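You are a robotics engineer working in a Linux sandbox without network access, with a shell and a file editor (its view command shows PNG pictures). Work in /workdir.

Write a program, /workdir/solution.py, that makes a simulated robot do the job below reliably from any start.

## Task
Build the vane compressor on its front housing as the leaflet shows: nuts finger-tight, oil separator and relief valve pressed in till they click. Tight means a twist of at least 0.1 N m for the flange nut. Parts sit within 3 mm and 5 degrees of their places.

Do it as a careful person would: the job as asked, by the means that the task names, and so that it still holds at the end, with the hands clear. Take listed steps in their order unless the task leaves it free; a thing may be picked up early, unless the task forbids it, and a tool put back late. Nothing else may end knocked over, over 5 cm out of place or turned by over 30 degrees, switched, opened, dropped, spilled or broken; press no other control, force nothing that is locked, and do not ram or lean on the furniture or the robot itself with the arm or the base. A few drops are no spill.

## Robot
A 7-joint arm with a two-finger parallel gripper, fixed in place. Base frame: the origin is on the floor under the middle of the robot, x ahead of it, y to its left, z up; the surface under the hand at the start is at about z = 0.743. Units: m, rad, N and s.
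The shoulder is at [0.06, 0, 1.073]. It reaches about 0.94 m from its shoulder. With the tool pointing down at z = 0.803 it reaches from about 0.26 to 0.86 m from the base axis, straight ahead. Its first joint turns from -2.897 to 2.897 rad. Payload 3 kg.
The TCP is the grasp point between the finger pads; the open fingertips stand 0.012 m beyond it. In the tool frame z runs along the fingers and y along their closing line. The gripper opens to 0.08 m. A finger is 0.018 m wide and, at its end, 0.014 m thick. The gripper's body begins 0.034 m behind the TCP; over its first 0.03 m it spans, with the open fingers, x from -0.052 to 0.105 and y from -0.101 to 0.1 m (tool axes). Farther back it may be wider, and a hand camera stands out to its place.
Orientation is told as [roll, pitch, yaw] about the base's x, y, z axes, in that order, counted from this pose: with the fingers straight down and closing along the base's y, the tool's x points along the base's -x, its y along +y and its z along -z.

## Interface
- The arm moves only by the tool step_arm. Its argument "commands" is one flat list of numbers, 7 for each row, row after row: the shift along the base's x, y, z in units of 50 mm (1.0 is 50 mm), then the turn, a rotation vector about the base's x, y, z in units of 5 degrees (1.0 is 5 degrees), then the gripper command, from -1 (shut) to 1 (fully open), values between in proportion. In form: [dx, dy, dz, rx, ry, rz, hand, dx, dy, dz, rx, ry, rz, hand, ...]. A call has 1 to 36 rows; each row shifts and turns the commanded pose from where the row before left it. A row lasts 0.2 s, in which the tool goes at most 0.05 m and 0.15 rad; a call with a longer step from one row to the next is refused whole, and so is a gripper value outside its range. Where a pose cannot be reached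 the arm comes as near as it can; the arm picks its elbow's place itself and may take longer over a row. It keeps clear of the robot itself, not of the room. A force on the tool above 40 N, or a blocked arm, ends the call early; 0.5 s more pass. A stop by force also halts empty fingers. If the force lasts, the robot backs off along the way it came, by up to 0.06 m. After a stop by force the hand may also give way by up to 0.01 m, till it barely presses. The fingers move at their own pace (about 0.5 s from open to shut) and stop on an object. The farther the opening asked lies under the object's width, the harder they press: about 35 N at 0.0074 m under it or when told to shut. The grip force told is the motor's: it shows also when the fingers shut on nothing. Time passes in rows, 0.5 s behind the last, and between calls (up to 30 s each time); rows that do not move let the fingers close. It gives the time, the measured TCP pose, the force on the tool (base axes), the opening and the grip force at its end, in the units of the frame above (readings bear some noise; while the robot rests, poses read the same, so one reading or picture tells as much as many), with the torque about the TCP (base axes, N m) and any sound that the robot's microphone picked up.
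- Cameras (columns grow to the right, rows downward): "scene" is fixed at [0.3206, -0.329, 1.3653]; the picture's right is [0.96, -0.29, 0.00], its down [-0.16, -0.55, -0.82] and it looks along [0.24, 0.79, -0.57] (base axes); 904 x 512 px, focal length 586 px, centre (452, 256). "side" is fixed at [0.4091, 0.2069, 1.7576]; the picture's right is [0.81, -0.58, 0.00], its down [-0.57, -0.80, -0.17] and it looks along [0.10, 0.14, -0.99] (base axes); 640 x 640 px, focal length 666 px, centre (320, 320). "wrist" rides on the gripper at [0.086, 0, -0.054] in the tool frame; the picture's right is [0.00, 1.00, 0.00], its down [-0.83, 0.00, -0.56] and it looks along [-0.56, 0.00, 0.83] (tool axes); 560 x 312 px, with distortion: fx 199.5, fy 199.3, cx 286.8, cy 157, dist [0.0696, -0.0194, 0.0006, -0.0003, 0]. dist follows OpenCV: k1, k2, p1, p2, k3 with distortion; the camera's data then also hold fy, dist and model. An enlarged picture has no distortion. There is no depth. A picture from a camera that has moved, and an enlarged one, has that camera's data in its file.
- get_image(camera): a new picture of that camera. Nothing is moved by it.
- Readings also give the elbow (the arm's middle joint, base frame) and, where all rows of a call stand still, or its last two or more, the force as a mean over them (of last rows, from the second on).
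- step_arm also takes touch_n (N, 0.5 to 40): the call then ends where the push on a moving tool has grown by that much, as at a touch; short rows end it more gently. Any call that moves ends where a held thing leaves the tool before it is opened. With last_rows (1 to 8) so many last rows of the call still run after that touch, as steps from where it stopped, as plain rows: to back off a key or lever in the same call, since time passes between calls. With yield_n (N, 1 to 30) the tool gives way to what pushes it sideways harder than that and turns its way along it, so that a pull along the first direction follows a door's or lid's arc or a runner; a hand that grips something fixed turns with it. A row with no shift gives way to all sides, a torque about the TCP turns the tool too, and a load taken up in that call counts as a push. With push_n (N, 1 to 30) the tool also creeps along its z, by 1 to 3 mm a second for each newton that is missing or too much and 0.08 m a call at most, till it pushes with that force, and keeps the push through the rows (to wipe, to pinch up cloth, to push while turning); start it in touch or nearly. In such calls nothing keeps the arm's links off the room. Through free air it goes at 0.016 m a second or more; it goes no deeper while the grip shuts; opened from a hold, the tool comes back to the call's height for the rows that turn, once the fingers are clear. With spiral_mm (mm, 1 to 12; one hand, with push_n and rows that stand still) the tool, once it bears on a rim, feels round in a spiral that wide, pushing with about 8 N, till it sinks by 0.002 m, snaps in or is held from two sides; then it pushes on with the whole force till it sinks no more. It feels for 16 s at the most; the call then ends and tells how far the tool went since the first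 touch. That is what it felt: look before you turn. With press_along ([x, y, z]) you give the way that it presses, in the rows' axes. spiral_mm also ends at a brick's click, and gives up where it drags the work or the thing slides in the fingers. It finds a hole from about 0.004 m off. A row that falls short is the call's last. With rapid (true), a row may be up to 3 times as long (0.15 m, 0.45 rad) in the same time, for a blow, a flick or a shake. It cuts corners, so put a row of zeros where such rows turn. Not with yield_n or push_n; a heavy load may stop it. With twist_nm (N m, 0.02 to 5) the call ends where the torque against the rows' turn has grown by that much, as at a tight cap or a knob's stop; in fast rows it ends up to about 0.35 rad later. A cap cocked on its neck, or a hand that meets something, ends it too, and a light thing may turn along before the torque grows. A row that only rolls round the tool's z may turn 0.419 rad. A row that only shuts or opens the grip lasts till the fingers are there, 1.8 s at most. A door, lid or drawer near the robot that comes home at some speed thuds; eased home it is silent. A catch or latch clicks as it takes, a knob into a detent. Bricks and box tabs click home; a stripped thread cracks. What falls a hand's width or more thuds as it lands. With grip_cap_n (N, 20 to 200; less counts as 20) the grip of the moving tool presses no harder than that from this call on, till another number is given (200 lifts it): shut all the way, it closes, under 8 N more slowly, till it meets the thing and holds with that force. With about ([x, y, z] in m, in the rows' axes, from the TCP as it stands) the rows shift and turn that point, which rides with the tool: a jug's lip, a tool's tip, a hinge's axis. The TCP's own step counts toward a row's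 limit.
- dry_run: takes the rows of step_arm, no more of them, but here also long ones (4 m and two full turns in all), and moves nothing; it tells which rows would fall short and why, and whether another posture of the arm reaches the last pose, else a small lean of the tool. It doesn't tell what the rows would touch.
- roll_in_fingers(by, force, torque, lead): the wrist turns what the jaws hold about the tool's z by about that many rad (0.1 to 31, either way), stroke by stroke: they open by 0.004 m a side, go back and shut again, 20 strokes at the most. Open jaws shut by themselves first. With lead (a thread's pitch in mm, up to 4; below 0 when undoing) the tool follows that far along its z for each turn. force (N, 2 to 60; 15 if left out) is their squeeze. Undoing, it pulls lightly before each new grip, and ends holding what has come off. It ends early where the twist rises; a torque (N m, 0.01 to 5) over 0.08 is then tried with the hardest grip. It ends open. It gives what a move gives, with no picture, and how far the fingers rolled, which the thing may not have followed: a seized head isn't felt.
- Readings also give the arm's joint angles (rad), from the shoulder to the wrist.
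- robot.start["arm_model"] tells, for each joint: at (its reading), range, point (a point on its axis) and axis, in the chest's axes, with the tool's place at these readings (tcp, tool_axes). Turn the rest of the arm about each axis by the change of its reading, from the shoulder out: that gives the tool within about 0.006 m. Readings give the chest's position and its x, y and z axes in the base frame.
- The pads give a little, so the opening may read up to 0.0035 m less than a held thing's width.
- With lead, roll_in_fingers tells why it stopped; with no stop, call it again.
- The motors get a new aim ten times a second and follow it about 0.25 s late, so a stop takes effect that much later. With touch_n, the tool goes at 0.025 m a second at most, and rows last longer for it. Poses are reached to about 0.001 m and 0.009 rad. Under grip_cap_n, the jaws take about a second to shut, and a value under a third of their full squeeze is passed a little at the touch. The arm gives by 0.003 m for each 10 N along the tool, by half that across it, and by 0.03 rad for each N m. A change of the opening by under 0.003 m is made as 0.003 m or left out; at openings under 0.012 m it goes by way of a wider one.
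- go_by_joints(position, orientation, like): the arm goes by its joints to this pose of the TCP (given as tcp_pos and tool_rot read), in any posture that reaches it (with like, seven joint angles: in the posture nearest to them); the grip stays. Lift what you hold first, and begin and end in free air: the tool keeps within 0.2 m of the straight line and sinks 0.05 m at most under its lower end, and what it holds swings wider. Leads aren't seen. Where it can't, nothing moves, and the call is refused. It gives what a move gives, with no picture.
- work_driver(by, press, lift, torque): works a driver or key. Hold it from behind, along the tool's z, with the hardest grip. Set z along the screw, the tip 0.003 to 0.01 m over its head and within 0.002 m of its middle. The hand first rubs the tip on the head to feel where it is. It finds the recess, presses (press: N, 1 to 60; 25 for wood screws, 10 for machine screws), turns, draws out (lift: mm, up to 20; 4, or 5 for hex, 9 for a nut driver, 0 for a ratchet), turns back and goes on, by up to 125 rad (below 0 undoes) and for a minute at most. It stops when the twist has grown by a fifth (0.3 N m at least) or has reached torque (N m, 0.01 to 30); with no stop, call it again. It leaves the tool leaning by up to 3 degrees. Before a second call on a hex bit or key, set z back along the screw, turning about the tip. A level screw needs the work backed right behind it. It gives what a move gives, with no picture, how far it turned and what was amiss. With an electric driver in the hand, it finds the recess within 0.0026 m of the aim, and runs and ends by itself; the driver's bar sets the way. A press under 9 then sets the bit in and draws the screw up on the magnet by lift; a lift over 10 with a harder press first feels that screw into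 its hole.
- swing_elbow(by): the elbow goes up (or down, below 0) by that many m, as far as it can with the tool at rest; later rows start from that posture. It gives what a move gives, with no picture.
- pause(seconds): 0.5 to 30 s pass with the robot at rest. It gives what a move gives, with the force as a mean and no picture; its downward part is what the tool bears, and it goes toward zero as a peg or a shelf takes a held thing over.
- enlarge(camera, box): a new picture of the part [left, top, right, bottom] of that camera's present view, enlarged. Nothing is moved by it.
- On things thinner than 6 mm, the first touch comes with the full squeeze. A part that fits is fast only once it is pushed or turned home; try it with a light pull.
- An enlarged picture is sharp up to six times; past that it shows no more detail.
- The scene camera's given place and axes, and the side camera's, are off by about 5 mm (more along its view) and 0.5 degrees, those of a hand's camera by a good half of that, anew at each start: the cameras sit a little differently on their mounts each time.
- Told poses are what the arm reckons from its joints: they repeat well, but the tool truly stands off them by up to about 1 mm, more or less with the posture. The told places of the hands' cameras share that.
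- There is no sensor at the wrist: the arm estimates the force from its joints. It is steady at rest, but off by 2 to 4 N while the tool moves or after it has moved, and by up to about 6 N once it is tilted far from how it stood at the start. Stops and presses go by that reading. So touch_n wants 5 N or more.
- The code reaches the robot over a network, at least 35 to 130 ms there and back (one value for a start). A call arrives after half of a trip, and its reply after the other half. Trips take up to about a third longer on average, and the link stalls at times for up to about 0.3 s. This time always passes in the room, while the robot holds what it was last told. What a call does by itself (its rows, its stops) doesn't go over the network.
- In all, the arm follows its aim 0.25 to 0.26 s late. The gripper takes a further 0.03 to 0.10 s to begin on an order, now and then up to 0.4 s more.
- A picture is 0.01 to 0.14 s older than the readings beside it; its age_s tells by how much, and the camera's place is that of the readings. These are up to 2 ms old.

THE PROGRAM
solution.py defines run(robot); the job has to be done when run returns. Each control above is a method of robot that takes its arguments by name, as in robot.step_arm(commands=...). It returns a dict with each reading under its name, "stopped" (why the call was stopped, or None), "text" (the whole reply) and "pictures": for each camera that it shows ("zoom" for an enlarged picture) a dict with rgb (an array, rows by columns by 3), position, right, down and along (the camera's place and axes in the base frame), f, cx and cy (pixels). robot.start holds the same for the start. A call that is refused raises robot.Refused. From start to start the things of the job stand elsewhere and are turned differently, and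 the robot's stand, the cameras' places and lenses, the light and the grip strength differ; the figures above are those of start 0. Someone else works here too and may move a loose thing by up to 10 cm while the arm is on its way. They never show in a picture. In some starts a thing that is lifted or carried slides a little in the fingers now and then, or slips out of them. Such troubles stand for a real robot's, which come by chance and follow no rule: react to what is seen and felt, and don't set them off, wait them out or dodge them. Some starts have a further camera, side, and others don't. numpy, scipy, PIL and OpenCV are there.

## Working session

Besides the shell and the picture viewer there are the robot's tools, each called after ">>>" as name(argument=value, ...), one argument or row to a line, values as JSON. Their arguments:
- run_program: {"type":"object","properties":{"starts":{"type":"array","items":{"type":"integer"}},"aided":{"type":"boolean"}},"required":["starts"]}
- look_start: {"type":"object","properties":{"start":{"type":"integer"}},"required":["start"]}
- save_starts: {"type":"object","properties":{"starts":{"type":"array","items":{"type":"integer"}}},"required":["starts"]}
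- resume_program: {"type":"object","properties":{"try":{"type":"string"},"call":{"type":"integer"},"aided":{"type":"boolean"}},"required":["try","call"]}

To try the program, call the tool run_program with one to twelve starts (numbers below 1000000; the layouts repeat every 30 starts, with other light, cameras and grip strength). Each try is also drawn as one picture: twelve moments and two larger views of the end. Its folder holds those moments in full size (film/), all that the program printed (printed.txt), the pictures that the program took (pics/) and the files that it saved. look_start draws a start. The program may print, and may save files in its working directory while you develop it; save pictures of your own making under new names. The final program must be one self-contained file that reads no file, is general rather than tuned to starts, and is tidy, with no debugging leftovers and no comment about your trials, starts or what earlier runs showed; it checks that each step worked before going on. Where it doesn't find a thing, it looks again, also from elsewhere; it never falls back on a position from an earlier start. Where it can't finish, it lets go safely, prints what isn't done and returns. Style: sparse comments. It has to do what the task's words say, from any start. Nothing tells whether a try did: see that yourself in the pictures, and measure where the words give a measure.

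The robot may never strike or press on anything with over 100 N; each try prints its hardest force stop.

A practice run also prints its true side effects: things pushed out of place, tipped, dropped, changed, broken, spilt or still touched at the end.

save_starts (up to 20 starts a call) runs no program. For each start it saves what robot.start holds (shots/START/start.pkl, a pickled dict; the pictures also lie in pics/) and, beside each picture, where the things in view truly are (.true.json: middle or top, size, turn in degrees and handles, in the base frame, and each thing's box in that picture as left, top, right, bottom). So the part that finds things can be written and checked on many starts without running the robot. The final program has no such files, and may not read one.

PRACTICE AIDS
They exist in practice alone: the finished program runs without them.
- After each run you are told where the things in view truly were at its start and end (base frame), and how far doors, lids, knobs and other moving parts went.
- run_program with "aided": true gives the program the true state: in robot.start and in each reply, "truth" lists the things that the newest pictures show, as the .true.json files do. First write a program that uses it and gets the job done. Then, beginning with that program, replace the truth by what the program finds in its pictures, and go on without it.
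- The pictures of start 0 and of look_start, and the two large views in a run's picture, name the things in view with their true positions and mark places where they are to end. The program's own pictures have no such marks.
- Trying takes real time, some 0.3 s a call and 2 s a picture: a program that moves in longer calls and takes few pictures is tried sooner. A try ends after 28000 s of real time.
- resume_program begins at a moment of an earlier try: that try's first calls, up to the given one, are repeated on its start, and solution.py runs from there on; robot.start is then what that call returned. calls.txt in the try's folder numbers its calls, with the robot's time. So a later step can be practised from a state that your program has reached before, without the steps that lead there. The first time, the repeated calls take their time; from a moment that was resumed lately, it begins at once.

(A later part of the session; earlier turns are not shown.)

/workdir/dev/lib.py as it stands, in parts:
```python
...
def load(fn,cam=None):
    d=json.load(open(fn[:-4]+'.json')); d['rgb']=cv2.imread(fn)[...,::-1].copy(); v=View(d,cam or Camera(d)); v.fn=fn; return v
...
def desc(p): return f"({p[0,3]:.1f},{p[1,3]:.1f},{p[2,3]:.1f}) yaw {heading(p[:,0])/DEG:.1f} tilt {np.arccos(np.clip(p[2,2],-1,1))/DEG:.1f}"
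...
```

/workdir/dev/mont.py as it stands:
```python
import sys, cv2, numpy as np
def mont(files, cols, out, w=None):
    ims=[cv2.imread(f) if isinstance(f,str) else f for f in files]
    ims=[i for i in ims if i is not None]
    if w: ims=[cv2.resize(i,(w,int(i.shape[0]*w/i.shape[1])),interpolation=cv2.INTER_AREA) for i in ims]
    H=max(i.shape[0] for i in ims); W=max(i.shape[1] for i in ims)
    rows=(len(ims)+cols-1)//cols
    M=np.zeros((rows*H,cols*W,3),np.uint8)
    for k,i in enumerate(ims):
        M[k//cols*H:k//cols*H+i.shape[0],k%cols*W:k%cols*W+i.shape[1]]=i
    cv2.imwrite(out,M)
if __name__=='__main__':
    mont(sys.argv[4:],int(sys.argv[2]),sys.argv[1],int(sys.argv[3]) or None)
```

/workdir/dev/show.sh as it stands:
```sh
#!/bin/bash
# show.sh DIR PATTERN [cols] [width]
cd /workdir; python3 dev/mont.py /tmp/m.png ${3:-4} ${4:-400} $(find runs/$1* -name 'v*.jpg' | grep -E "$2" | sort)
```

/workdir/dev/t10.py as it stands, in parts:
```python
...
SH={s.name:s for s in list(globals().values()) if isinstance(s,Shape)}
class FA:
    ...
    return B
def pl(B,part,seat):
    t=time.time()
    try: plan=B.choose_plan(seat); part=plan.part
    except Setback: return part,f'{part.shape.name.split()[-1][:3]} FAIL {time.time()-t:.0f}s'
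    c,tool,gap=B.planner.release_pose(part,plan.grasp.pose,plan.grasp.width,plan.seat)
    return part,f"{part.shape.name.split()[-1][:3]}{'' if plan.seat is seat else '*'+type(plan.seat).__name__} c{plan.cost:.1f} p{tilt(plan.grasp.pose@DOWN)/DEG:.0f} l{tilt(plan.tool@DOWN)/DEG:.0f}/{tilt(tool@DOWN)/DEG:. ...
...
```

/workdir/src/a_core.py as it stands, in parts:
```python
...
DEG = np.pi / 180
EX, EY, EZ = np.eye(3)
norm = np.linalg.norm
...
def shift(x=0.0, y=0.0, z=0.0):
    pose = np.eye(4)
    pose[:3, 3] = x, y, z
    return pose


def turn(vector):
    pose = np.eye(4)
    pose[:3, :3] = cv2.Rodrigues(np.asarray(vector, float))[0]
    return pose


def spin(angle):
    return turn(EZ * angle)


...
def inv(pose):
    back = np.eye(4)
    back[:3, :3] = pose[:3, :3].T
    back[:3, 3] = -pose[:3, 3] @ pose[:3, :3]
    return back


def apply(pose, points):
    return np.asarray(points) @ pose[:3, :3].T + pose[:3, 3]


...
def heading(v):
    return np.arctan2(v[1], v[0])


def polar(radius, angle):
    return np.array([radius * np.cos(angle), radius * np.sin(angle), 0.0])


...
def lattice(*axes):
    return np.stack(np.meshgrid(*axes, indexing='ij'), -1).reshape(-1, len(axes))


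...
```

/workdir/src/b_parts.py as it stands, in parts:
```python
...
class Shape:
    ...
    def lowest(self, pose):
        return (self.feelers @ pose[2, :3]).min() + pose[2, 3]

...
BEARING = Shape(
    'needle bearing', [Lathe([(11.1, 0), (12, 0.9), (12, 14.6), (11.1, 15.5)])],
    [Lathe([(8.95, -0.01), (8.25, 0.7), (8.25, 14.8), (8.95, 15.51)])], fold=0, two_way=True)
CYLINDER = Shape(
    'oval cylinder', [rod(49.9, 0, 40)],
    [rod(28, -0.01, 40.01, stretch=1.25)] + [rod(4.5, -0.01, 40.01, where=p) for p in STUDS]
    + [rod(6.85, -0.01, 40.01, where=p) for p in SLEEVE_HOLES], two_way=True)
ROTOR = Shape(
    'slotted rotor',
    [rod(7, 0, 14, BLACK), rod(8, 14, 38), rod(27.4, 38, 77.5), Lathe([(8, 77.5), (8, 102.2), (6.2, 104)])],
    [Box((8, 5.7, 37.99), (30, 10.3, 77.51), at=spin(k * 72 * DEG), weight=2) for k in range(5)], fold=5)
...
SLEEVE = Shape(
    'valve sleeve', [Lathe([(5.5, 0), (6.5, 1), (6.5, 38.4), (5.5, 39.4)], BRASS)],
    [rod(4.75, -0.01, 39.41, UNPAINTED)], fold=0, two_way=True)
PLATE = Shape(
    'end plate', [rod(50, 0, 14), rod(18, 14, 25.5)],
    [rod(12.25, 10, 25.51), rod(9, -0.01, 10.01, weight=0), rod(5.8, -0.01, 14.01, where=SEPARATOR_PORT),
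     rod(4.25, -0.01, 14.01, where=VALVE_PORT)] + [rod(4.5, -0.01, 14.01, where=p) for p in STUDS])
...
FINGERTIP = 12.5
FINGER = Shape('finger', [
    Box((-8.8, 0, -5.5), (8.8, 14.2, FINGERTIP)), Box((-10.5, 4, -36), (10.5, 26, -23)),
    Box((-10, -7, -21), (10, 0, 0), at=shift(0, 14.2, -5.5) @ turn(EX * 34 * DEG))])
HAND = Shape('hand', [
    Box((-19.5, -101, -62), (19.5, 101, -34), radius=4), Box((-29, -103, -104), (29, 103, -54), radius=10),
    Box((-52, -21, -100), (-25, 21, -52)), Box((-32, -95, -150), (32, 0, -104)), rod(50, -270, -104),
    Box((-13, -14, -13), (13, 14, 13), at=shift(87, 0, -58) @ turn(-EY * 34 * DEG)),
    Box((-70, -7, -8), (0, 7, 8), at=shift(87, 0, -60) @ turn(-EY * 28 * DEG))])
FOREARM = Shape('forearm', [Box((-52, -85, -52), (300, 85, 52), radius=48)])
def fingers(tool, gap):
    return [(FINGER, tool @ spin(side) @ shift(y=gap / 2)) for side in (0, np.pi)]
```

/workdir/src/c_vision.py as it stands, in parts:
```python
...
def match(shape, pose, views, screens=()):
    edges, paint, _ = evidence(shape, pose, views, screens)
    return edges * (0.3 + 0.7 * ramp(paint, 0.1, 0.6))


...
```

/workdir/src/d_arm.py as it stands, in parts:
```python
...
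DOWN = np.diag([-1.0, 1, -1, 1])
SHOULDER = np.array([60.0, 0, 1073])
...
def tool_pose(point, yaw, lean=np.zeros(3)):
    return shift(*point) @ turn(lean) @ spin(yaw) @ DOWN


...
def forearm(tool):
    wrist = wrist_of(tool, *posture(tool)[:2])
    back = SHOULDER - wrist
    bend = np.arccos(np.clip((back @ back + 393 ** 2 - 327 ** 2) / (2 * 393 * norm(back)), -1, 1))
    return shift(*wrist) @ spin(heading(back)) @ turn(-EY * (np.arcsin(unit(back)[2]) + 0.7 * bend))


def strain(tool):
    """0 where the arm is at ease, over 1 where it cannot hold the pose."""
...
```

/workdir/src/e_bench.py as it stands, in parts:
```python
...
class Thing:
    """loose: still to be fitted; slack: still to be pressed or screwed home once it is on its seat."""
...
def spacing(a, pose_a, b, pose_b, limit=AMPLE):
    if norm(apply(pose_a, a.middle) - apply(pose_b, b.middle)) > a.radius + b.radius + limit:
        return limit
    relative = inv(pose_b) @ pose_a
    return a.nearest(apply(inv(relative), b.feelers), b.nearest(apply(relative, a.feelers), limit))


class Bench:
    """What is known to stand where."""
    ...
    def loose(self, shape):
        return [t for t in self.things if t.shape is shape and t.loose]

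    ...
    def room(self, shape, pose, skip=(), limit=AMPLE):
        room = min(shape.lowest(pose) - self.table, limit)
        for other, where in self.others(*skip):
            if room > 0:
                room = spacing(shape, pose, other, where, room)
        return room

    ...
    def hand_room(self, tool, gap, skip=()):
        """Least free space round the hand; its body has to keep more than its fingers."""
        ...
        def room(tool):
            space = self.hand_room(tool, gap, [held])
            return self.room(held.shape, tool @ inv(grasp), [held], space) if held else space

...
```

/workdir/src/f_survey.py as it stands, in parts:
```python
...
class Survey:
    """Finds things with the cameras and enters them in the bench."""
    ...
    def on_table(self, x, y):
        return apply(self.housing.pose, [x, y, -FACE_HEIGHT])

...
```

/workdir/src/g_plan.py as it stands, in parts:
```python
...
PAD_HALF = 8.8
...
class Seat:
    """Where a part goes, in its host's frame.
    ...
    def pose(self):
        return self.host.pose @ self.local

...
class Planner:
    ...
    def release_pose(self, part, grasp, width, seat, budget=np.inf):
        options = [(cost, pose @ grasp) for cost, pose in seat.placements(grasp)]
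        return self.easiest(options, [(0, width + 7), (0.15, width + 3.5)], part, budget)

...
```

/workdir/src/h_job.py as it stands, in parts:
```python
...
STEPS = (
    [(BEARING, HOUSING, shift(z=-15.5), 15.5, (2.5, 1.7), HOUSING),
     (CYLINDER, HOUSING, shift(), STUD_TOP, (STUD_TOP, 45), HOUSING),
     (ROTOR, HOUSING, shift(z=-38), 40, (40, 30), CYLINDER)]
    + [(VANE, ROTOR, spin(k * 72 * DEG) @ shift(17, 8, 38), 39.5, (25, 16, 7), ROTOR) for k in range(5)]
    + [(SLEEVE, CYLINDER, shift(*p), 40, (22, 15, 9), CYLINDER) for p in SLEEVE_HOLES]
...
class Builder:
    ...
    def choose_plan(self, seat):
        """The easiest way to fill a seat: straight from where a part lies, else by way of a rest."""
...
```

```bash
cd /workdir && python3 - <<'E'
s=open('dev/t10.py').read()
s=s.replace("def pl(B","""def ck(run,done):
    c=pickle.load(open(glob.glob(f'/workdir/runs/{run}*/ck{done:02d}.pkl')[0],'rb'))
    B=Builder.__new__(Builder); b=B.bench=Bench(); b.table=c['table']; b.clutter=np.array(c['clutter'],float).reshape(-1,3)
    for nm,p,l,sb in c['things']: b.things.append(Thing(SH[nm],np.array(p),l))
    B.arm=FA(); B.arm.aim=np.array(c['aim']); B.survey=Survey(B.arm,b); B.survey.housing=b.things[0]; B.survey.tray=b.things[2]; B.planner=Planner(B.arm,b)
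    fitted={t.shape:t for t in b.things if not t.loose}
    def seat(k):
        shape,host,local,mouth,depths,guide=STEPS[k]
        return Seat(shape,fitted[host],local,mouth,depths,fitted[guide])
    return B,seat
def pl(B""")
open('dev/t10.py','w').write(s)
E
cat > dev/t16.py <<'E'
from t10 import *
B,seat=ck('022_start3',3); H=B.survey.housing.pose
for t in B.bench.things:
    if not t.loose: print(t.shape.name,desc(inv(H)@t.pose))
p=B.choose_plan(seat(3)); c,tool,gap=B.planner.release_pose(p.part,p.grasp.pose,4,seat(3)); print(c,gap,desc(inv(H)@tool@DOWN))
for k in range(3,8):
  s=seat(k)
  for floor,depth in ((18,16),(27,25),(27,16),(27,7),(24,12),(30,7)):
    out=[]
    for off in (0,1.2,2.3,4):
      tool=shift(z=39.5-depth)@s.pose@shift(off,0,floor+12.5)@DOWN
      out.append(np.array([min(B.bench.room(sh,ps,[]) for sh,ps in fingers(tool,g)) for g in (4,7.5,11)]))
    print(k-3,floor,depth,*[o.round(1) for o in out])
E
cd dev; python3 t16.py
```

```text
front housing (0.0,0.0,0.0) yaw 0.0 tilt 0.0
leaflet (-122.7,150.2,-62.0) yaw -1.9 tilt 0.0
tray (207.5,-45.6,-62.0) yaw 89.3 tilt 0.0
oval cylinder (0.4,0.3,-0.0) yaw -0.4 tilt 0.0
slotted rotor (-0.5,0.7,-38.0) yaw 0.1 tilt 0.0
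needle bearing (-0.2,0.8,-15.5) yaw -0.0 tilt 0.0
0.9420920560023811 7.5 (18.8,8.7,54.0) yaw -179.9 tilt 0.0
0 18 16 [-0.6  0.1  0.2] [0.5 1.2 0.6] [1.5 1.5 0.6] [1.5 1.5 0.6]
0 27 25 [-0.6  0.1  0.2] [0.5 1.2 0.6] [1.5 1.5 0.6] [1.5 1.5 0.6]
0 27 16 [0.2 0.2 0.2] [1.4 1.4 1.2] [2.5 2.5 1.2] [4.2 2.9 1.2]
0 27 7 [0.2 0.2 0.2] [1.4 1.4 1.2] [2.5 2.5 1.3] [4.2 3.  1.2]
0 24 12 [0.2 0.2 0.2] [1.4 1.4 1.2] [2.5 2.5 1.2] [4.2 2.9 1.2]
0 30 7 [0.2 0.2 0.2] [1.4 1.4 1.4] [2.5 2.5 2.1] [4.2 3.7 2. ]
1 18 16 [-0.6  0.1 -0.2] [ 0.5  1.2 -0.2] [ 1.5  1.3 -0.2] [ 1.5  1.3 -0.2]
1 27 25 [-0.6  0.1 -0.2] [ 0.5  1.2 -0.2] [ 1.5  1.3 -0.2] [ 1.5  1.3 -0.2]
1 27 16 [0.2 0.2 0.2] [1.4 1.4 0.4] [2.5 2.1 0.4] [3.9 2.1 0.4]
1 27 7 [0.2 0.2 0.2] [1.4 1.4 0.4] [2.5 2.2 0.4] [3.9 2.1 0.4]
1 24 12 [0.2 0.2 0.2] [1.4 1.4 0.4] [2.5 2.1 0.4] [3.9 2.1 0.4]
1 30 7 [0.2 0.2 0.2] [1.4 1.4 1.2] [2.5 2.5 1.3] [4.2 2.9 1.2]
2 18 16 [-0.6  0.1  0.2] [0.5 1.2 1.4] [1.5 1.5 1.5] [1.5 1.5 1.5]
2 27 25 [-0.6  0.1  0.2] [0.5 1.2 1.4] [1.5 1.5 1.5] [1.5 1.5 1.5]
2 27 16 [0.2 0.2 0.2] [1.4 1.4 1.4] [2.5 2.5 2.5] [4.2 4.2 4.2]
2 27 7 [0.2 0.2 0.2] [1.4 1.4 1.4] [2.5 2.5 2.5] [4.2 4.2 4.2]
2 24 12 [0.2 0.2 0.2] [1.4 1.4 1.4] [2.5 2.5 2.5] [4.2 4.2 4.2]
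2 30 7 [0.3 0.2 0.2] [1.4 1.4 1.4] [2.5 2.5 2.5] [4.2 4.2 4.2]
3 18 16 [-0.6  0.1  0.2] [0.5 1.2 1.4] [1.5 1.5 1.5] [1.5 1.5 1.5]
3 27 25 [-0.6  0.1  0.2] [0.5 1.2 1.4] [1.5 1.5 1.5] [1.5 1.5 1.5]
3 27 16 [0.2 0.2 0.2] [1.4 1.4 1.4] [2.5 2.5 2.5] [4.2 4.2 4.2]
3 27 7 [0.2 0.2 0.2] [1.4 1.4 1.4] [2.5 2.5 2.5] [4.2 4.2 4.2]
3 24 12 [0.2 0.2 0.2] [1.4 1.4 1.4] [2.5 2.5 2.5] [4.2 4.2 4.2]
3 30 7 [0.2 0.2 0.2] [1.4 1.4 1.4] [2.5 2.5 2.5] [4.2 4.2 4.2]
4 18 16 [-0.6  0.1  0.2] [0.5 1.2 1.4] [1.5 1.5 1.5] [0.7 1.2 1.5]
4 27 25 [-0.6  0.1  0.2] [0.5 1.2 1.4] [1.5 1.5 1.5] [0.7 1.2 1.5]
4 27 16 [0.2 0.2 0.2] [1.4 1.4 1.4] [2.5 2.5 2.5] [1.8 1.8 1.8]
4 27 7 [0.2 0.2 0.2] [1.4 1.4 1.4] [2.5 2.5 2.5] [1.8 1.8 1.8]
4 24 12 [0.2 0.2 0.2] [1.4 1.4 1.4] [2.5 2.5 2.5] [1.8 1.8 1.8]
4 30 7 [0.2 0.2 0.2] [1.4 1.4 1.4] [2.5 2.5 2.5] [2.6 2.7 2.6]
```

```bash
cd /workdir && python3 - <<'E'
import re
for r in ('021_start2','022_start4','022_start3'):
    T={int(l.split()[0]):float(l.split()[1]) for l in open(f'runs/{r}/calls.txt') if l[0].isdigit()}
    cur=''
    for l in open(f'runs/{r}/printed.txt'):
        if '=====' in l: cur=l.split()[-3]
        m=re.match(r'\[\d+s #(\d+)\] +(led in|gripped) (\S+)',l)
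        if m and cur in('vane','sleeve','rotor'):
            n=int(m.group(1)); 
            if m.group(2)=='gripped': g=m.group(3)
            else: print(r,cur,g,n,[round(T[k]-T[k-1],1) for k in range(n-1,n+3)])
E
head -3 runs/022_start3/calls.txt; grep -n "passed its limit" -B6 runs/022_start3/printed.txt | tail -16 | cut -c1-200
```

```text
021_start2 rotor 15.9 136 [3.4, 1.2, 1.2, 1.2]
021_start2 vane 4.0 164 [3.2, 1.3, 1.7, 2.2]
021_start2 vane 4.0 184 [3.2, 1.3, 1.5, 5.5]
021_start2 vane 4.0 207 [3.2, 1.0, 1.6, 2.6]
021_start2 vane 4.0 229 [3.2, 1.0, 1.6, 2.3]
021_start2 vane 4.0 249 [3.1, 1.1, 1.5, 2.7]
021_start2 sleeve 12.6 269 [3.0, 1.0, 1.6, 1.3]
021_start2 sleeve 12.7 288 [3.2, 1.3, 1.6, 0.1]
022_start4 rotor 15.9 135 [5.1, 0.9, 1.6, 0.0]
022_start4 vane 4.1 152 [3.2, 1.2, 1.5, 2.3]
022_start4 vane 4.1 194 [3.2, 1.2, 1.5, 3.1]
022_start4 vane 4.1 217 [3.1, 1.0, 1.5, 2.6]
022_start4 vane 4.1 238 [2.6, 1.2, 1.5, 2.5]
022_start3 rotor 16.0 175 [4.8, 1.4, 1.6, 0.1]
022_start3 vane 4.0 197 [3.2, 0.8, 2.7, 1.1]
1 6.5 s dry_run
2 10.9 s step_arm
3 11.0 s enlarge
118-[329s #191]   gripped 4.0 36.2 [-1.6 -0.7  0.6]
119-[342s #194]   drift slotted rotor [0.72 0.85 0.57] [-0.12 -0.19  0.  ] -0.0 yaw 140
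120-        < v017_hover
121-[347s #196]   settled 1 [ 0.06  0.15 -0.18] [ 0.13  0.15 -0.82]
122-[352s #197]   led in 17.1 of 16.0 False [-1.  -0.2 -0.1] [-0.22  0.33]
123:stopped in row 1: the force on the tool passed its limit at 40 N (the readings are from after the stop); the commanded pose is now the measured one
--
171-[434s #258]   settled 0 [-0.71  0.12 -0.52] [ 0.03 -0.14 -0.15]
172-[437s #259]   gripped 0.0 28.1 [-1.5  1.1  0.2]
173-the grip on the vane failed
174-[441s #260] plan 2.52 Seat True part (23.3,9.0,22.4) yaw -173.6 tilt 0.1 grasp (-2.3,0.0,30.5) yaw 0.0 tilt 0.0 8.5 lean 0 strain 0.0
175-[447s #262]   recheck 0.46 [-4.1   2.08 -0.  ] 0.6
176-        < v027_recheck
177:stopped in row 2: the force on the tool passed its limit at 40 N (the readings are from after the stop); the commanded pose is now the measured one
178-[454s #265] plan 2.44 Seat True part (18.8,8.0,22.4) yaw -172.9 tilt 0.1 grasp (-2.3,0.0,30.5) yaw 0.0 tilt 0.0 8.5 lean 0 strain 0
179:stopped in row 1: the force on the tool passed its limit at 40 N (the readings are from after the stop); the commanded pose is now the measured one
```

```bash
cd /workdir && f=runs/022_start4/printed.txt; awk '/===== vane 4/,/v032/' $f | grep -v '^$' | grep -vE 'settled|press |drift|TRUTH|raised|gauge' | cut -c1-200; dev/show.sh 022_start4 'v0(15|17|20|21|22|28)' 3 520
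```

```text
[285s #162] ===== vane 4 240.5
[286s #162] plan 1.62 Seat True part (209.1,-73.0,-57.0) yaw 88.3 tilt 0.0 grasp (2.3,0.0,30.5) yaw 0.0 tilt 0.0 12 lean 0 strain 0
[290s #164]   recheck 0.8 [ 0.09  0.04 -0.  ] -0.1
        < v015_recheck
[294s #168]   gripped 4.1 30.9 [-0.9 -0.3  0.4]
the vane slipped out of the fingers
[305s #171]   suspects []
        < v016_search
[317s #174]   suspects [(0.62, '(163.6,-71.4,-44.0) yaw -108.1 tilt 0.0')]
        < v017_search
[322s #176]   confirm vane [0.05 0.08 0.06 0.03] (162.4,-67.7,-44.0) yaw -134.6 tilt 0.0
        < v018_confirm
[329s #178]   suspects [(0.58, '(178.8,-72.3,-44.0) yaw -96.1 tilt 0.0')]
        < v019_search
[331s #179]   confirm vane [0.39 0.39 0.71 0.71] (182.9,-72.3,-59.5) yaw -92.0 tilt 1.2
        < v020_confirm
[335s #181]   confirm vane [0.63 0.63 0.81 0.8 ] (182.0,-72.3,-59.5) yaw -93.5 tilt 1.2
        < v021_confirm
[336s #181] plan 1.62 Seat True part (183.1,-72.3,-57.0) yaw 88.3 tilt 0.0 grasp (2.3,0.0,30.5) yaw 0.0 tilt 0.0 12 lean 0 strain 0
[339s #183]   recheck 0.81 [ 0.08  0.02 -0.  ] -0.3
        < v022_recheck
[346s #188]   gripped 4.1 31.2 [-0.7 -1.  -0.2]
        < v023_hover
[366s #194]   led in 17.0 of 16.0 False [ 0.  -1.8  1.4] [ 0.31 -0.57]
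[373s #198]   pressed to 0.7
[377s #202] checkpoint 5
[378s #203] ===== vane 5 316.7
[379s #203] plan 1.49 Seat True part (157.1,-71.5,-57.0) yaw 88.3 tilt 0.0 grasp (2.3,0.0,30.5) yaw 0.0 tilt 0.0 12 lean 0 strain 0
[383s #205]   recheck 0.79 [-0.03 -0.06 -0.  ] 0.0
        < v025_recheck
[386s #209]   gripped 4.1 31.2 [-0.4 -0.2  1.9]
        < v026_hover
[412s #217]   led in 16.8 of 16.0 False [ 0.4 -0.5  1.8] [-0.3   0.74]
[418s #221]   pressed to 0.7
[423s #225] checkpoint 6
[424s #226] ===== vane 6 352.7
[426s #226] plan 1.27 Seat True part (131.1,-70.8,-57.0) yaw 88.3 tilt 0.0 grasp (3.1,0.0,31.8) yaw 0.0 tilt 10.0 18 lean 10 strain 0
[429s #228]   recheck 0.76 [-0.58 -0.3  -0.  ] -0.2
        < v028_recheck
[433s #232]   gripped 4.1 31.2 [0.6 0.1 0.1]
        < v029_hover
[459s #238]   led in 7.6 of 7.0 False [ 0.1 -1.4  0.9] [ 0.44 -0.07]
[465s #242]   pressed to 1.6
[471s #246] checkpoint 7
[472s #247] ===== vane 7 391.2
[475s #249]   suspects []
        < v031_search
[478s #251]   suspects []
        < v032_search
```

View /tmp/m.png

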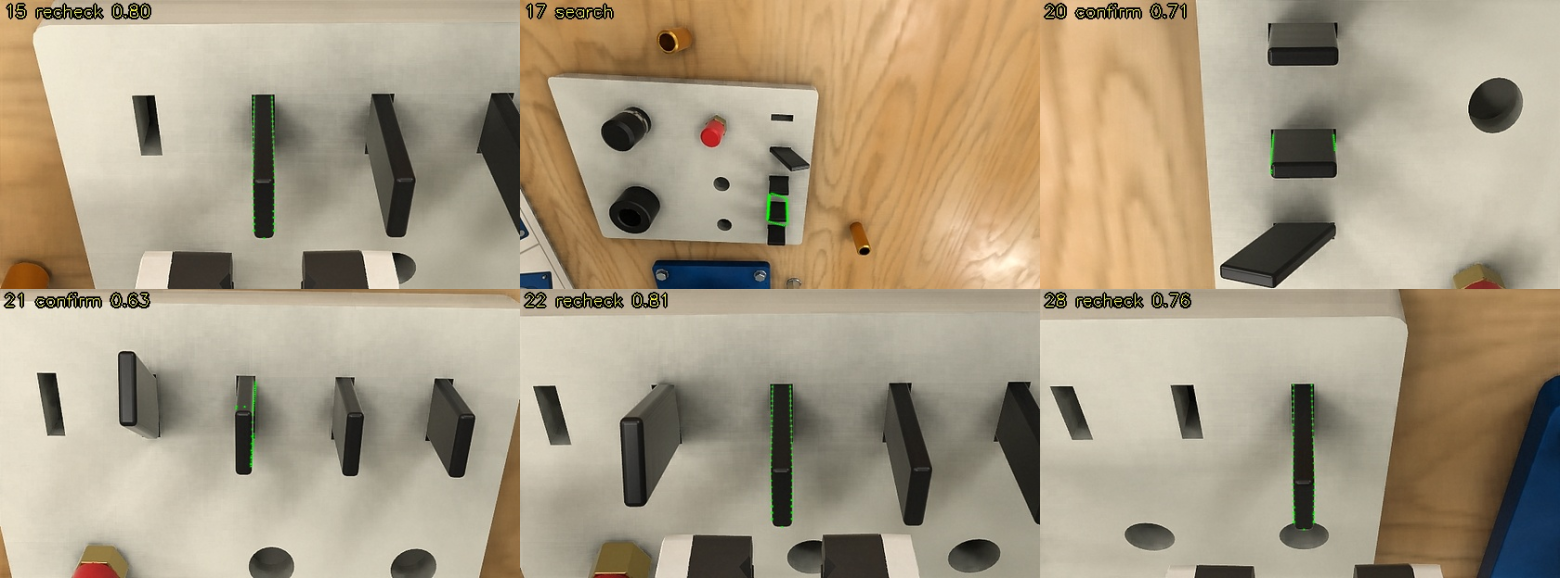

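```bash
cd /workdir && for f in runs/0{15,16,17,18,19,20,21,22}*/printed.txt; do grep -v '^$' $f | grep -E 'gripped|slipped|left the tool|no longer' | grep -B1 -E 'slipped|left the tool|no longer' | grep -v '^--' | cut -c1-60 | tr '\n' '|' ; echo " $f lifts $(grep -c gripped $f)"; done; grep -A3 slipped runs/01[5-9]*/printed.txt | cut -c1-190 | head -20; head -40 runs/022_start5/printed.txt | cut -c1-220 | grep -vE 'nut|sleeve'
```

```text
 runs/015_start1/printed.txt lifts 1
[485s #302]   gripped 3.1 32.9 [ 1.4 -0.6 -1.5]|the vane is no longer where it was|[571s #342]   gripped 3.1 33.0 [ 0.5  0.1 -0.6]|the vane is no longer where it was|[631s #375]   gripped 0.0 24.1 [ 1.6  0.1 -1.8]|the vane is no longer where it was| runs/016_start1/printed.txt lifts 10
[208s #143]   gripped 3.1 32.9 [ 0.2 -0.9 -1.1]|the vane slipped out of the fingers| runs/017_start1/printed.txt lifts 8
 runs/018_start1/printed.txt lifts 6
[329s #81]   gripped 12.5 32.5 [ 1.3  0.1 -1.5]|the flange nut is no longer where it was| runs/019_start1/printed.txt lifts 12
[121s #82]   gripped 16.9 36.4 [-0.3 -1.  -0.5]|the end plate is no longer where it was|[197s #123]   gripped 12.3 36.1 [ 0.2  1.3 -0.6]|the flange nut slipped out of the fingers| runs/020_start2/printed.txt lifts 9
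 runs/021_start2/printed.txt lifts 18
 runs/022_start3/printed.txt lifts 13
[294s #168]   gripped 4.1 30.9 [-0.9 -0.3  0.4]|the vane slipped out of the fingers| runs/022_start4/printed.txt lifts 8
 runs/022_start5/printed.txt lifts 0
runs/017_start1/printed.txt:the vane slipped out of the fingers
runs/017_start1/printed.txt-[220s #146]   suspects [(0.65, '(134.4,-109.1,-42.0) yaw 176.6 tilt 90.0'), (0.56, '(142.6,-69.8,-36.0) yaw 51.9 tilt 90.0')]
runs/017_start1/printed.txt-        < v012_search
runs/017_start1/printed.txt-[223s #147]   confirm vane [0.03 0.05 0.04 0.06] (143.4,-107.8,-42.0) yaw -174.9 tilt 90.0
[9s #1] housing 0.63 (721.5,245.2,795.0) yaw -76.8 tilt 0.0
[15s #3] housing close 0.72
[32s #22] calibrated (736.3,250.5,797.1) yaw -77.4 tilt 0.0 [-0.31 -2.65  1.19] [-0.15 -0.18  0.02] [0.72 0.67 0.59 0.68 0.69 0.55 0.73 0.75]
[39s #26] touched (736.3,250.5,797.2) yaw -77.3 tilt 0.0 [-0.27 -2.6   1.06] [-0.16 -0.18 -0.08] [0.72 0.67 0.58 0.69 0.69 0.55 0.72 0.75 0.78]
[39s #26]    per view [ 0.1  0.1  0.  -0.2  0.1 -0.1 -0.1  0.  -0.5  0.1 -0.   0.1  0.1  0.   0.1 -0.  -0.5 -0.1 -0.  -0.   0.2  0.  -0.   0.2  0.1 -0.  -0.2]
[133s #78] leaflet [0.64, 0.16, 0.16] (0.0,172.5,-62.0) yaw -0.1 tilt 0.0
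[138s #78] tray [0.6, 0.47, 0.33] (230.7,-93.5,-62.0) yaw 88.8 tilt 0.0
[139s #78]     oval cylinder 0.77 (-136.4,47.4,-62.0) yaw 92.1 tilt 0.0 True
[139s #78]     end plate 0.74 (-341.9,-95.6,-62.0) yaw 148.8 tilt 0.0 True
[139s #78]     slotted rotor 0.62 (143.9,-50.1,-62.0) yaw 116.2 tilt 0.0 True
[141s #78]     needle bearing 0.58 (-3.4,-244.2,-62.0) yaw -26.1 tilt 0.0 True
[141s #78]     needle bearing 0.56 (-38.7,129.2,-62.0) yaw 38.9 tilt 0.0 True
[141s #78] checkpoint 0
[141s #78] ===== needle bearing 0 113.1
the fingers cannot get at the needle bearing
[164s #81]   suspects [(0.56, '(-38.9,128.7,-62.0) yaw 85.4 tilt 0.0'), (0.45, '(62.0,245.4,-50.0) yaw -11.2 tilt 90.0'), (0.37, '(3.8,200.5,-50.0) yaw -11.2 tilt 90.0'), (0.37, '(-9.5,59.7,-40.0) yaw -11.1 tilt 90.0')]
        < v001_search
[169s #84]   confirm needle bearing [0.75 0.74 0.76 0.77] (-38.9,129.7,-62.0) yaw 103.6 tilt 0.0
        < v002_confirm
[174s #87]   confirm needle bearing [0.56 0.55 0.66 0.66] (-38.9,129.6,-62.0) yaw 121.5 tilt 0.0
        < v003_confirm
the fingers cannot get at the needle bearing
[189s #88]   suspects [(0.75, '(-77.3,-26.2,-40.0) yaw -11.8 tilt 90.0'), (0.53, '(-38.9,128.8,-62.0) yaw 9.5 tilt 0.0'), (0.43, '(-11.3,273.4,-50.0) yaw -11.5 tilt 90.0'), (0.42, '(-31.7,11.5,12.0) yaw -11.2 tilt 90.0')
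        < v004_search
[197s #91]   confirm needle bearing [0.04 0.04 0.03 0.04] (-77.3,-26.2,-40.0) yaw -11.7 tilt 90.0
        < v005_confirm
[200s #94]   confirm needle bearing [0.76 0.75 0.77 0.78] (-39.1,129.2,-62.0) yaw 31.0 tilt 0.0
        < v006_confirm
[205s #97]   confirm needle bearing [0.68 0.69 0.75 0.74] (-39.2,129.1,-62.0) yaw 53.8 tilt 0.0
        < v007_confirm
the fingers cannot get at the needle bearing
```

```bash
cd /workdir && cat dev/t14.py; python3 - <<'E'
import cv2
a=cv2.imread('/workdir/runs/022_start5/pics/000_scene.png'); b=cv2.imread('/workdir/runs/022_start5/v001_search.jpg')
import numpy as np
cv2.imwrite('/tmp/m.png',np.hstack([a,cv2.resize(b,(919,512))]))
E
```

```text
from t10 import *
for n in (5,9,12):
    B=mk(n); b=B.bench; H=B.survey.housing.pose
    part=max(b.loose(BEARING),key=lambda t:apply(inv(H),t.centre)[1])
    print(n,desc(inv(H)@part.pose),'leaflet',desc(inv(H)@b.things[1].pose),'shoulder',apply(inv(H),SHOULDER),norm((part.centre-SHOULDER)[:2]))
    for stage in (0,1):
        if stage:
            b.loose(CYLINDER)[0].pose=H; b.loose(PLATE)[0].pose=H@shift(z=40); b.loose(ROTOR)[0].pose=H@shift(z=-38)
            for t in b.loose(SLEEVE): b.things.remove(t)
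        for goal in B.handiest(part.centre + [polar(45, k * 30 * DEG) for k in range(12)], part)[:5]:
            t=time.time(); plan=B.planner.drag(part,goal-part.centre)
            print('  ',stage,(goal-part.centre)@H[:3,:3],plan and (desc(inv(H)@plan[0]@DOWN),plan[1],round(strain(plan[0]),2)),round(time.time()-t),flush=True)
            if plan: break
```

View /tmp/m.png

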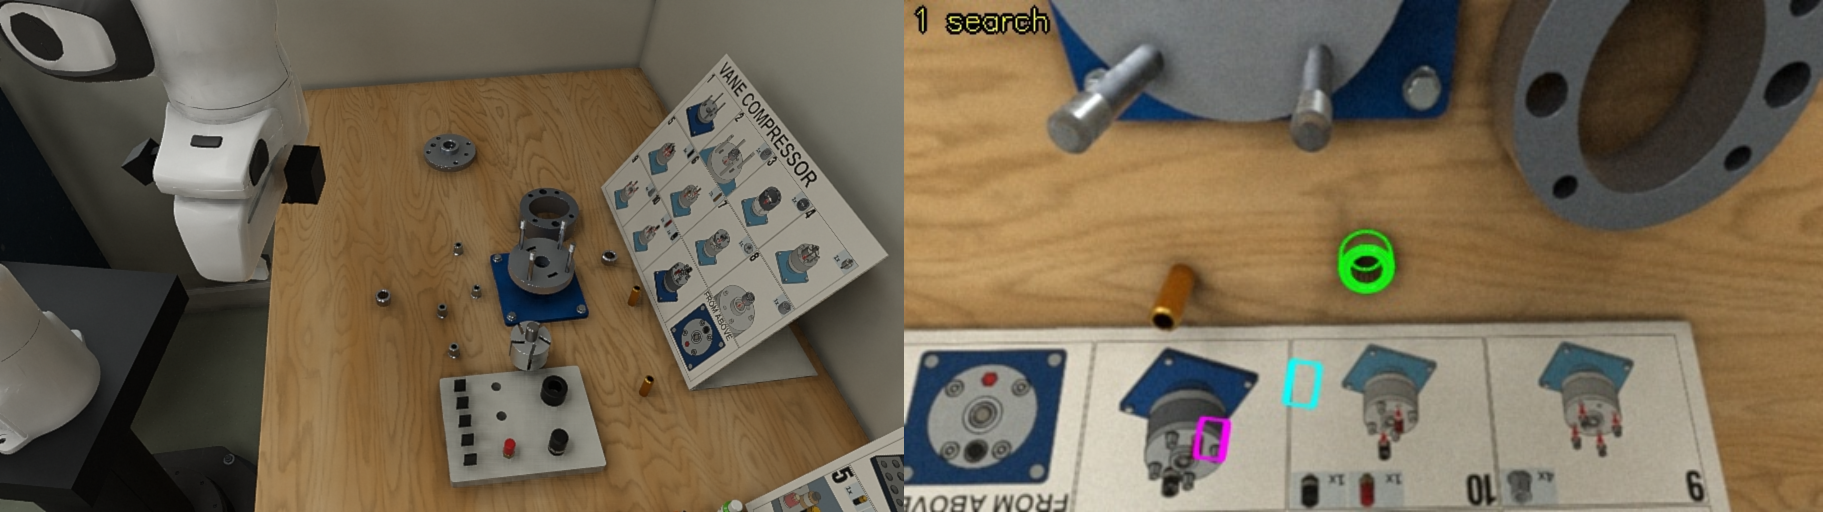

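```bash
cd /workdir && cat > dev/t17.py <<'E'
from t10 import *
B,seat=ck('022_start5',0); b=B.bench; H=B.survey.housing.pose
part=max(b.loose(BEARING),key=lambda t:apply(inv(H),t.centre)[1])
print('shoulder',apply(inv(H),SHOULDER),[(t.shape.name[-6:],apply(inv(H),t.centre)[:2].round()) for t in b.things if norm(t.centre-part.centre)<200])
top=part.centre+7.75*EZ; az=heading(top-SHOULDER); outward=-polar(1,az+np.pi/2); side=polar(1,az)
def limit(tool,gap):
    r=[(spacing(s,p,t.shape,t.pose,20),s.name[:4]+'-'+t.shape.name[-6:]) for s,p in [(HAND,tool),(FOREARM,forearm(tool))]+fingers(tool,gap) for t in b.things if t is not part]
    return min(r)
print('grasp')
for yaw in range(0,360,15):
    res=[]
    for pitch in range(-50,51,5):
      for roll in (0,-8,8):
        for off in (0,-9,9):
            tool=shift(*part.pose[:3,3])@spin(az+yaw*DEG)@shift(off,0,0)@turn(EY*pitch*DEG)@turn(EX*roll*DEG)@DOWN@shift(z=-3.7)
            tool=shift(z=b.table+1.5-min(s.lowest(p) for s,p in fingers(tool,30)))@tool
            if strain(tool)<1.1: res.append((*limit(tool,30),pitch,roll,off,round(strain(tool),2)))
    if res: print(yaw,*[(round(float(r[0]),1),*r[1:5],float(r[5])) for r in (max(res),max([r for r in res if r[5]<.95 and r[3]==0],default=(-99,'',0,0,0,0)))])
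E
cd dev; time python3 t17.py
```

```text
shoulder [  95.64 -714.85  275.81] [('ousing', array([0., 0.])), ('eaflet', array([  0., 241.])), ('linder', array([-136.,   47.])), ('earing', array([-39., 129.])), ('sleeve', array([ 50., 138.]))]
grasp
0 (-7.6, 'hand-ousing', -25, -8, 9, 1.05) (-14.1, 'hand-ousing', -20, 0, -9, 0.86)
15 (-7.8, 'hand-ousing', -15, -8, -9, 1.07) (-14.0, 'hand-ousing', -20, 0, -9, 0.92)
30 (-3.8, 'hand-ousing', -25, 0, 0, 1.05) (-3.8, 'hand-ousing', -25, 0, -9, 0.86)
45 (-1.2, 'hand-ousing', -20, -8, -9, 0.95) (-21.4, 'fore-ousing', -35, 0, -9, 0.91)
60 (-19.6, 'fore-ousing', -35, -8, 0, 1.05) (-99.0, '', 0, 0, 0, 0.0)
120 (-20.1, 'hand-ousing', 35, -8, 0, 1.05) (-99.0, '', 0, 0, 0, 0.0)
135 (-10.6, 'hand-ousing', 25, -8, -9, 1.08) (-17.7, 'hand-ousing', 35, 0, 9, 0.91)
150 (0.6, 'hand-ousing', 15, -8, 9, 1.06) (-6.5, 'hand-ousing', 25, 0, 9, 0.86)
165 (2.8, 'hand-linder', 20, 8, 9, 1.09) (-4.9, 'hand-ousing', 20, 0, 9, 0.92)
180 (0.1, 'hand-sleeve', 20, -8, 0, 1.09) (-8.7, 'hand-ousing', 20, 0, 9, 0.86)
195 (-3.7, 'hand-linder', 15, 8, 9, 1.07) (-5.0, 'hand-ousing', 20, 0, 9, 0.93)
300 (-20.1, 'hand-ousing', -35, 8, 0, 1.05) (-99.0, '', 0, 0, 0, 0.0)
315 (-10.6, 'hand-ousing', -25, 8, 9, 1.08) (-18.1, 'hand-ousing', -35, 0, -9, 0.91)
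330 (-6.7, 'hand-ousing', -20, 0, -9, 1.09) (-13.9, 'hand-ousing', -25, 0, -9, 0.86)
345 (-1.4, 'fore-ousing', -25, -8, 0, 1.03) (-7.7, 'hand-ousing', -25, 0, 0, 0.88)
real	0m3.962s
user	0m3.919s
sys	0m0.032s
```

```bash
cd /workdir && python3 - <<'E'
s=open('dev/t17.py').read()
s=s[:s.index("print('grasp')")]+'''
for gap in (0,80):
  print('drag',gap)
  for yaw in range(0,360,10):
    res=[]
    for lean,sl,sd,offset in lattice(np.arange(0,.61,.05),(0,-.2,.2),(1,-1),(0,5,-5)):
        tool = tool_pose(np.zeros(3), az+yaw*DEG, outward * lean+side*sl)
        tips = apply(tool, lattice([offset - PAD_HALF, offset + PAD_HALF], sd * (gap / 2 + np.array([0, 14])), [FINGERTIP]))
        contact = np.average(tips, axis=0, weights=np.exp(tips[:, 2].min() - tips[:, 2]))
        tool=shift(*top - contact) @ tool
        if strain(tool)<.95 and min(s.lowest(p) for s,p in fingers(tool,gap)+[(HAND,tool)])>b.table+1: res.append((*limit(tool,gap),lean,sl,offset,round(strain(tool),2)))
    if res and max(res)[0]>-3: print(yaw,*[(round(float(r[0]),1),r[1],*np.round(r[2:],2).tolist()) for r in (max(res),max([r for r in res if r[3]==0],default=(-99,'',0,0,0,0)))])
'''
open('dev/t18.py','w').write(s)
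E
cd dev; time python3 t18.py
```

```text
shoulder [  95.64 -714.85  275.81] [('ousing', array([0., 0.])), ('eaflet', array([  0., 241.])), ('linder', array([-136.,   47.])), ('earing', array([-39., 129.])), ('sleeve', array([ 50., 138.]))]
drag 0
40 (-0.9, 'hand-ousing', 0.4, 0.2, 0.0, 0.91) (-6.3, 'hand-linder', 0.45, 0.0, -5.0, 0.86)
50 (1.5, 'hand-ousing', 0.4, 0.2, 0.0, 0.91) (-6.3, 'hand-linder', 0.45, 0.0, 0.0, 0.95)
60 (-2.5, 'hand-linder', 0.35, -0.2, -5.0, 0.93) (-4.8, 'hand-linder', 0.45, 0.0, 0.0, 0.95)
140 (2.6, 'hand-ousing', 0.4, 0.2, 5.0, 0.88) (0.6, 'hand-ousing', 0.4, 0.0, 0.0, 0.91)
150 (3.5, 'hand-ousing', 0.4, 0.2, 5.0, 0.9) (1.8, 'hand-ousing', 0.45, 0.0, 0.0, 0.91)
160 (5.4, 'fore-ousing', 0.4, -0.2, 5.0, 0.94) (2.5, 'hand-ousing', 0.4, 0.0, 5.0, 0.94)
170 (3.2, 'hand-sleeve', 0.4, 0.2, 5.0, 0.91) (3.0, 'hand-ousing', 0.45, 0.0, -5.0, 0.93)
180 (3.2, 'hand-sleeve', 0.4, 0.2, 5.0, 0.91) (1.4, 'hand-ousing', 0.45, 0.0, -5.0, 0.9)
190 (3.2, 'hand-sleeve', 0.4, 0.2, 5.0, 0.95) (3.1, 'hand-ousing', 0.45, 0.0, -5.0, 0.93)
200 (-0.2, 'hand-ousing', 0.45, 0.0, -5.0, 0.95) (-0.2, 'hand-ousing', 0.45, 0.0, -5.0, 0.95)
320 (-1.6, 'fore-ousing', 0.45, 0.2, 5.0, 0.91) (-15.3, 'hand-ousing', 0.4, 0.0, 0.0, 0.91)
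330 (2.2, 'hand-ousing', 0.45, 0.2, 0.0, 0.94) (-3.1, 'hand-ousing', 0.4, 0.0, 0.0, 0.93)
340 (2.4, 'hand-ousing', 0.4, 0.0, -5.0, 0.94) (2.4, 'hand-ousing', 0.4, 0.0, -5.0, 0.94)
drag 80
0 (2.4, 'hand-linder', 0.45, 0.0, 5.0, 0.93) (2.4, 'hand-linder', 0.45, 0.0, 5.0, 0.93)
20 (-0.1, 'fore-ousing', 0.5, 0.0, -5.0, 0.93) (-0.1, 'fore-ousing', 0.5, 0.0, -5.0, 0.93)
30 (2.3, 'fore-ousing', 0.55, -0.2, 0.0, 0.92) (-4.0, 'fore-ousing', 0.55, 0.0, -5.0, 0.93)
140 (-1.3, 'hand-ousing', 0.25, -0.2, -5.0, 0.85) (-8.0, 'fore-ousing', 0.6, 0.0, 5.0, 0.91)
150 (2.3, 'fore-ousing', 0.55, 0.2, 0.0, 0.92) (-0.2, 'hand-ousing', 0.3, 0.0, 0.0, 0.86)
160 (7.3, 'fore-ousing', 0.5, 0.2, 0.0, 0.92) (3.2, 'hand-ousing', 0.3, 0.0, 5.0, 0.91)
170 (11.2, 'hand-ousing', 0.45, 0.2, 0.0, 0.91) (3.9, 'fore-ousing', 0.45, 0.0, 5.0, 0.91)
180 (8.2, 'hand-ousing', 0.45, 0.2, -5.0, 0.83) (4.5, 'fore-ousing', 0.45, 0.0, -5.0, 0.93)
190 (7.5, 'fing-sleeve', 0.45, -0.2, 0.0, 0.91) (0.8, 'fing-sleeve', 0.45, 0.0, 5.0, 0.91)
340 (2.2, 'hand-ousing', 0.5, 0.2, 0.0, 0.92) (-6.3, 'hand-linder', 0.5, 0.0, -5.0, 0.93)
350 (4.8, 'hand-linder', 0.45, 0.2, 0.0, 0.91) (-6.9, 'hand-ousing', 0.35, 0.0, -5.0, 0.89)
real	0m14.287s
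user	0m14.215s
sys	0m0.048s
```

```bash
cd /workdir && python3 - <<'E'
s=open('dev/t17.py').read()
s=s[:s.index("print('grasp')")]+'''
def best(p):
    az=heading(p-SHOULDER); res=-9
    for yaw in list(range(120,241,15))+list(range(-60,61,15)):
      for off in (0,-9,9):
        n=0
        for pitch in range(0,51,3):
            pitch*=1 if yaw>90 else -1
            tool=shift(*p)@spin(az+yaw*DEG)@shift(off,0,0)@turn(EY*pitch*DEG)@DOWN@shift(z=-3.7)
            tool=shift(z=b.table+1.5-FINGER.lowest(tool))@tool
            if strain(tool)<.95:
                res=max(res,b.hand_room(tool,32,[part])); n+=1
                if n>2: break
            if res>=9: return 9
    return res
for stage in (0,1):
    if stage:
        b.loose(CYLINDER)[0].pose=H; b.loose(PLATE)[0].pose=H@shift(z=40); b.loose(ROTOR)[0].pose=H@shift(z=-38)
        for t in b.loose(SLEEVE): b.things.remove(t)
    print('   ',np.arange(-140,141,20))
    for y in (150,130,110,95,82): print(y,np.array([best(B.survey.on_table(x,y)) for x in range(-140,141,20)]).round().astype(int))
'''
open('dev/t19.py','w').write(s)
E
cd dev; time python3 t19.py
```

```text
shoulder [  95.64 -714.85  275.81] [('ousing', array([0., 0.])), ('eaflet', array([  0., 241.])), ('linder', array([-136.,   47.])), ('earing', array([-39., 129.])), ('sleeve', array([ 50., 138.]))]
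    [-140 -120 -100  -80  -60  -40  -20    0   20   40   60   80  100  120  140]
150 [-9 -8  0 -3 -2 -3 -3 -3 -1  0  0  0  0  0  1]
130 [-2  0  0  0 -2 -3 -2 -1  0  0  2  2  2  2  2]
110 [ 0  0  0  0  0 -3 -1 -2 -1  2  2  2  2  2  2]
95 [ 0  0  0  0  1 -4 -4 -4 -4 -2  2  2  2  2  2]
82 [ 0  0 -1  0 -2 -5 -4 -5 -4 -4  2  2  2  2  2]
    [-140 -120 -100  -80  -60  -40  -20    0   20   40   60   80  100  120  140]
150 [-9 -2  0  0 -2 -3 -3 -3 -1  0 -1  0  2  2  2]
130 [ 2  0  0  0  0 -3 -2 -1  0  0  2  2  2  2  2]
110 [ 2  2  0  1 -1 -3 -1 -2 -1  0  2  2  2  2  2]
95 [ 2  2  2  0  0 -4 -4 -4 -4 -2  0  2  2  2  2]
82 [ 2  2  2  1 -2 -5 -4 -5 -4 -4  0  2  2  2  2]
real	0m28.211s
user	0m27.823s
sys	0m0.044s
```

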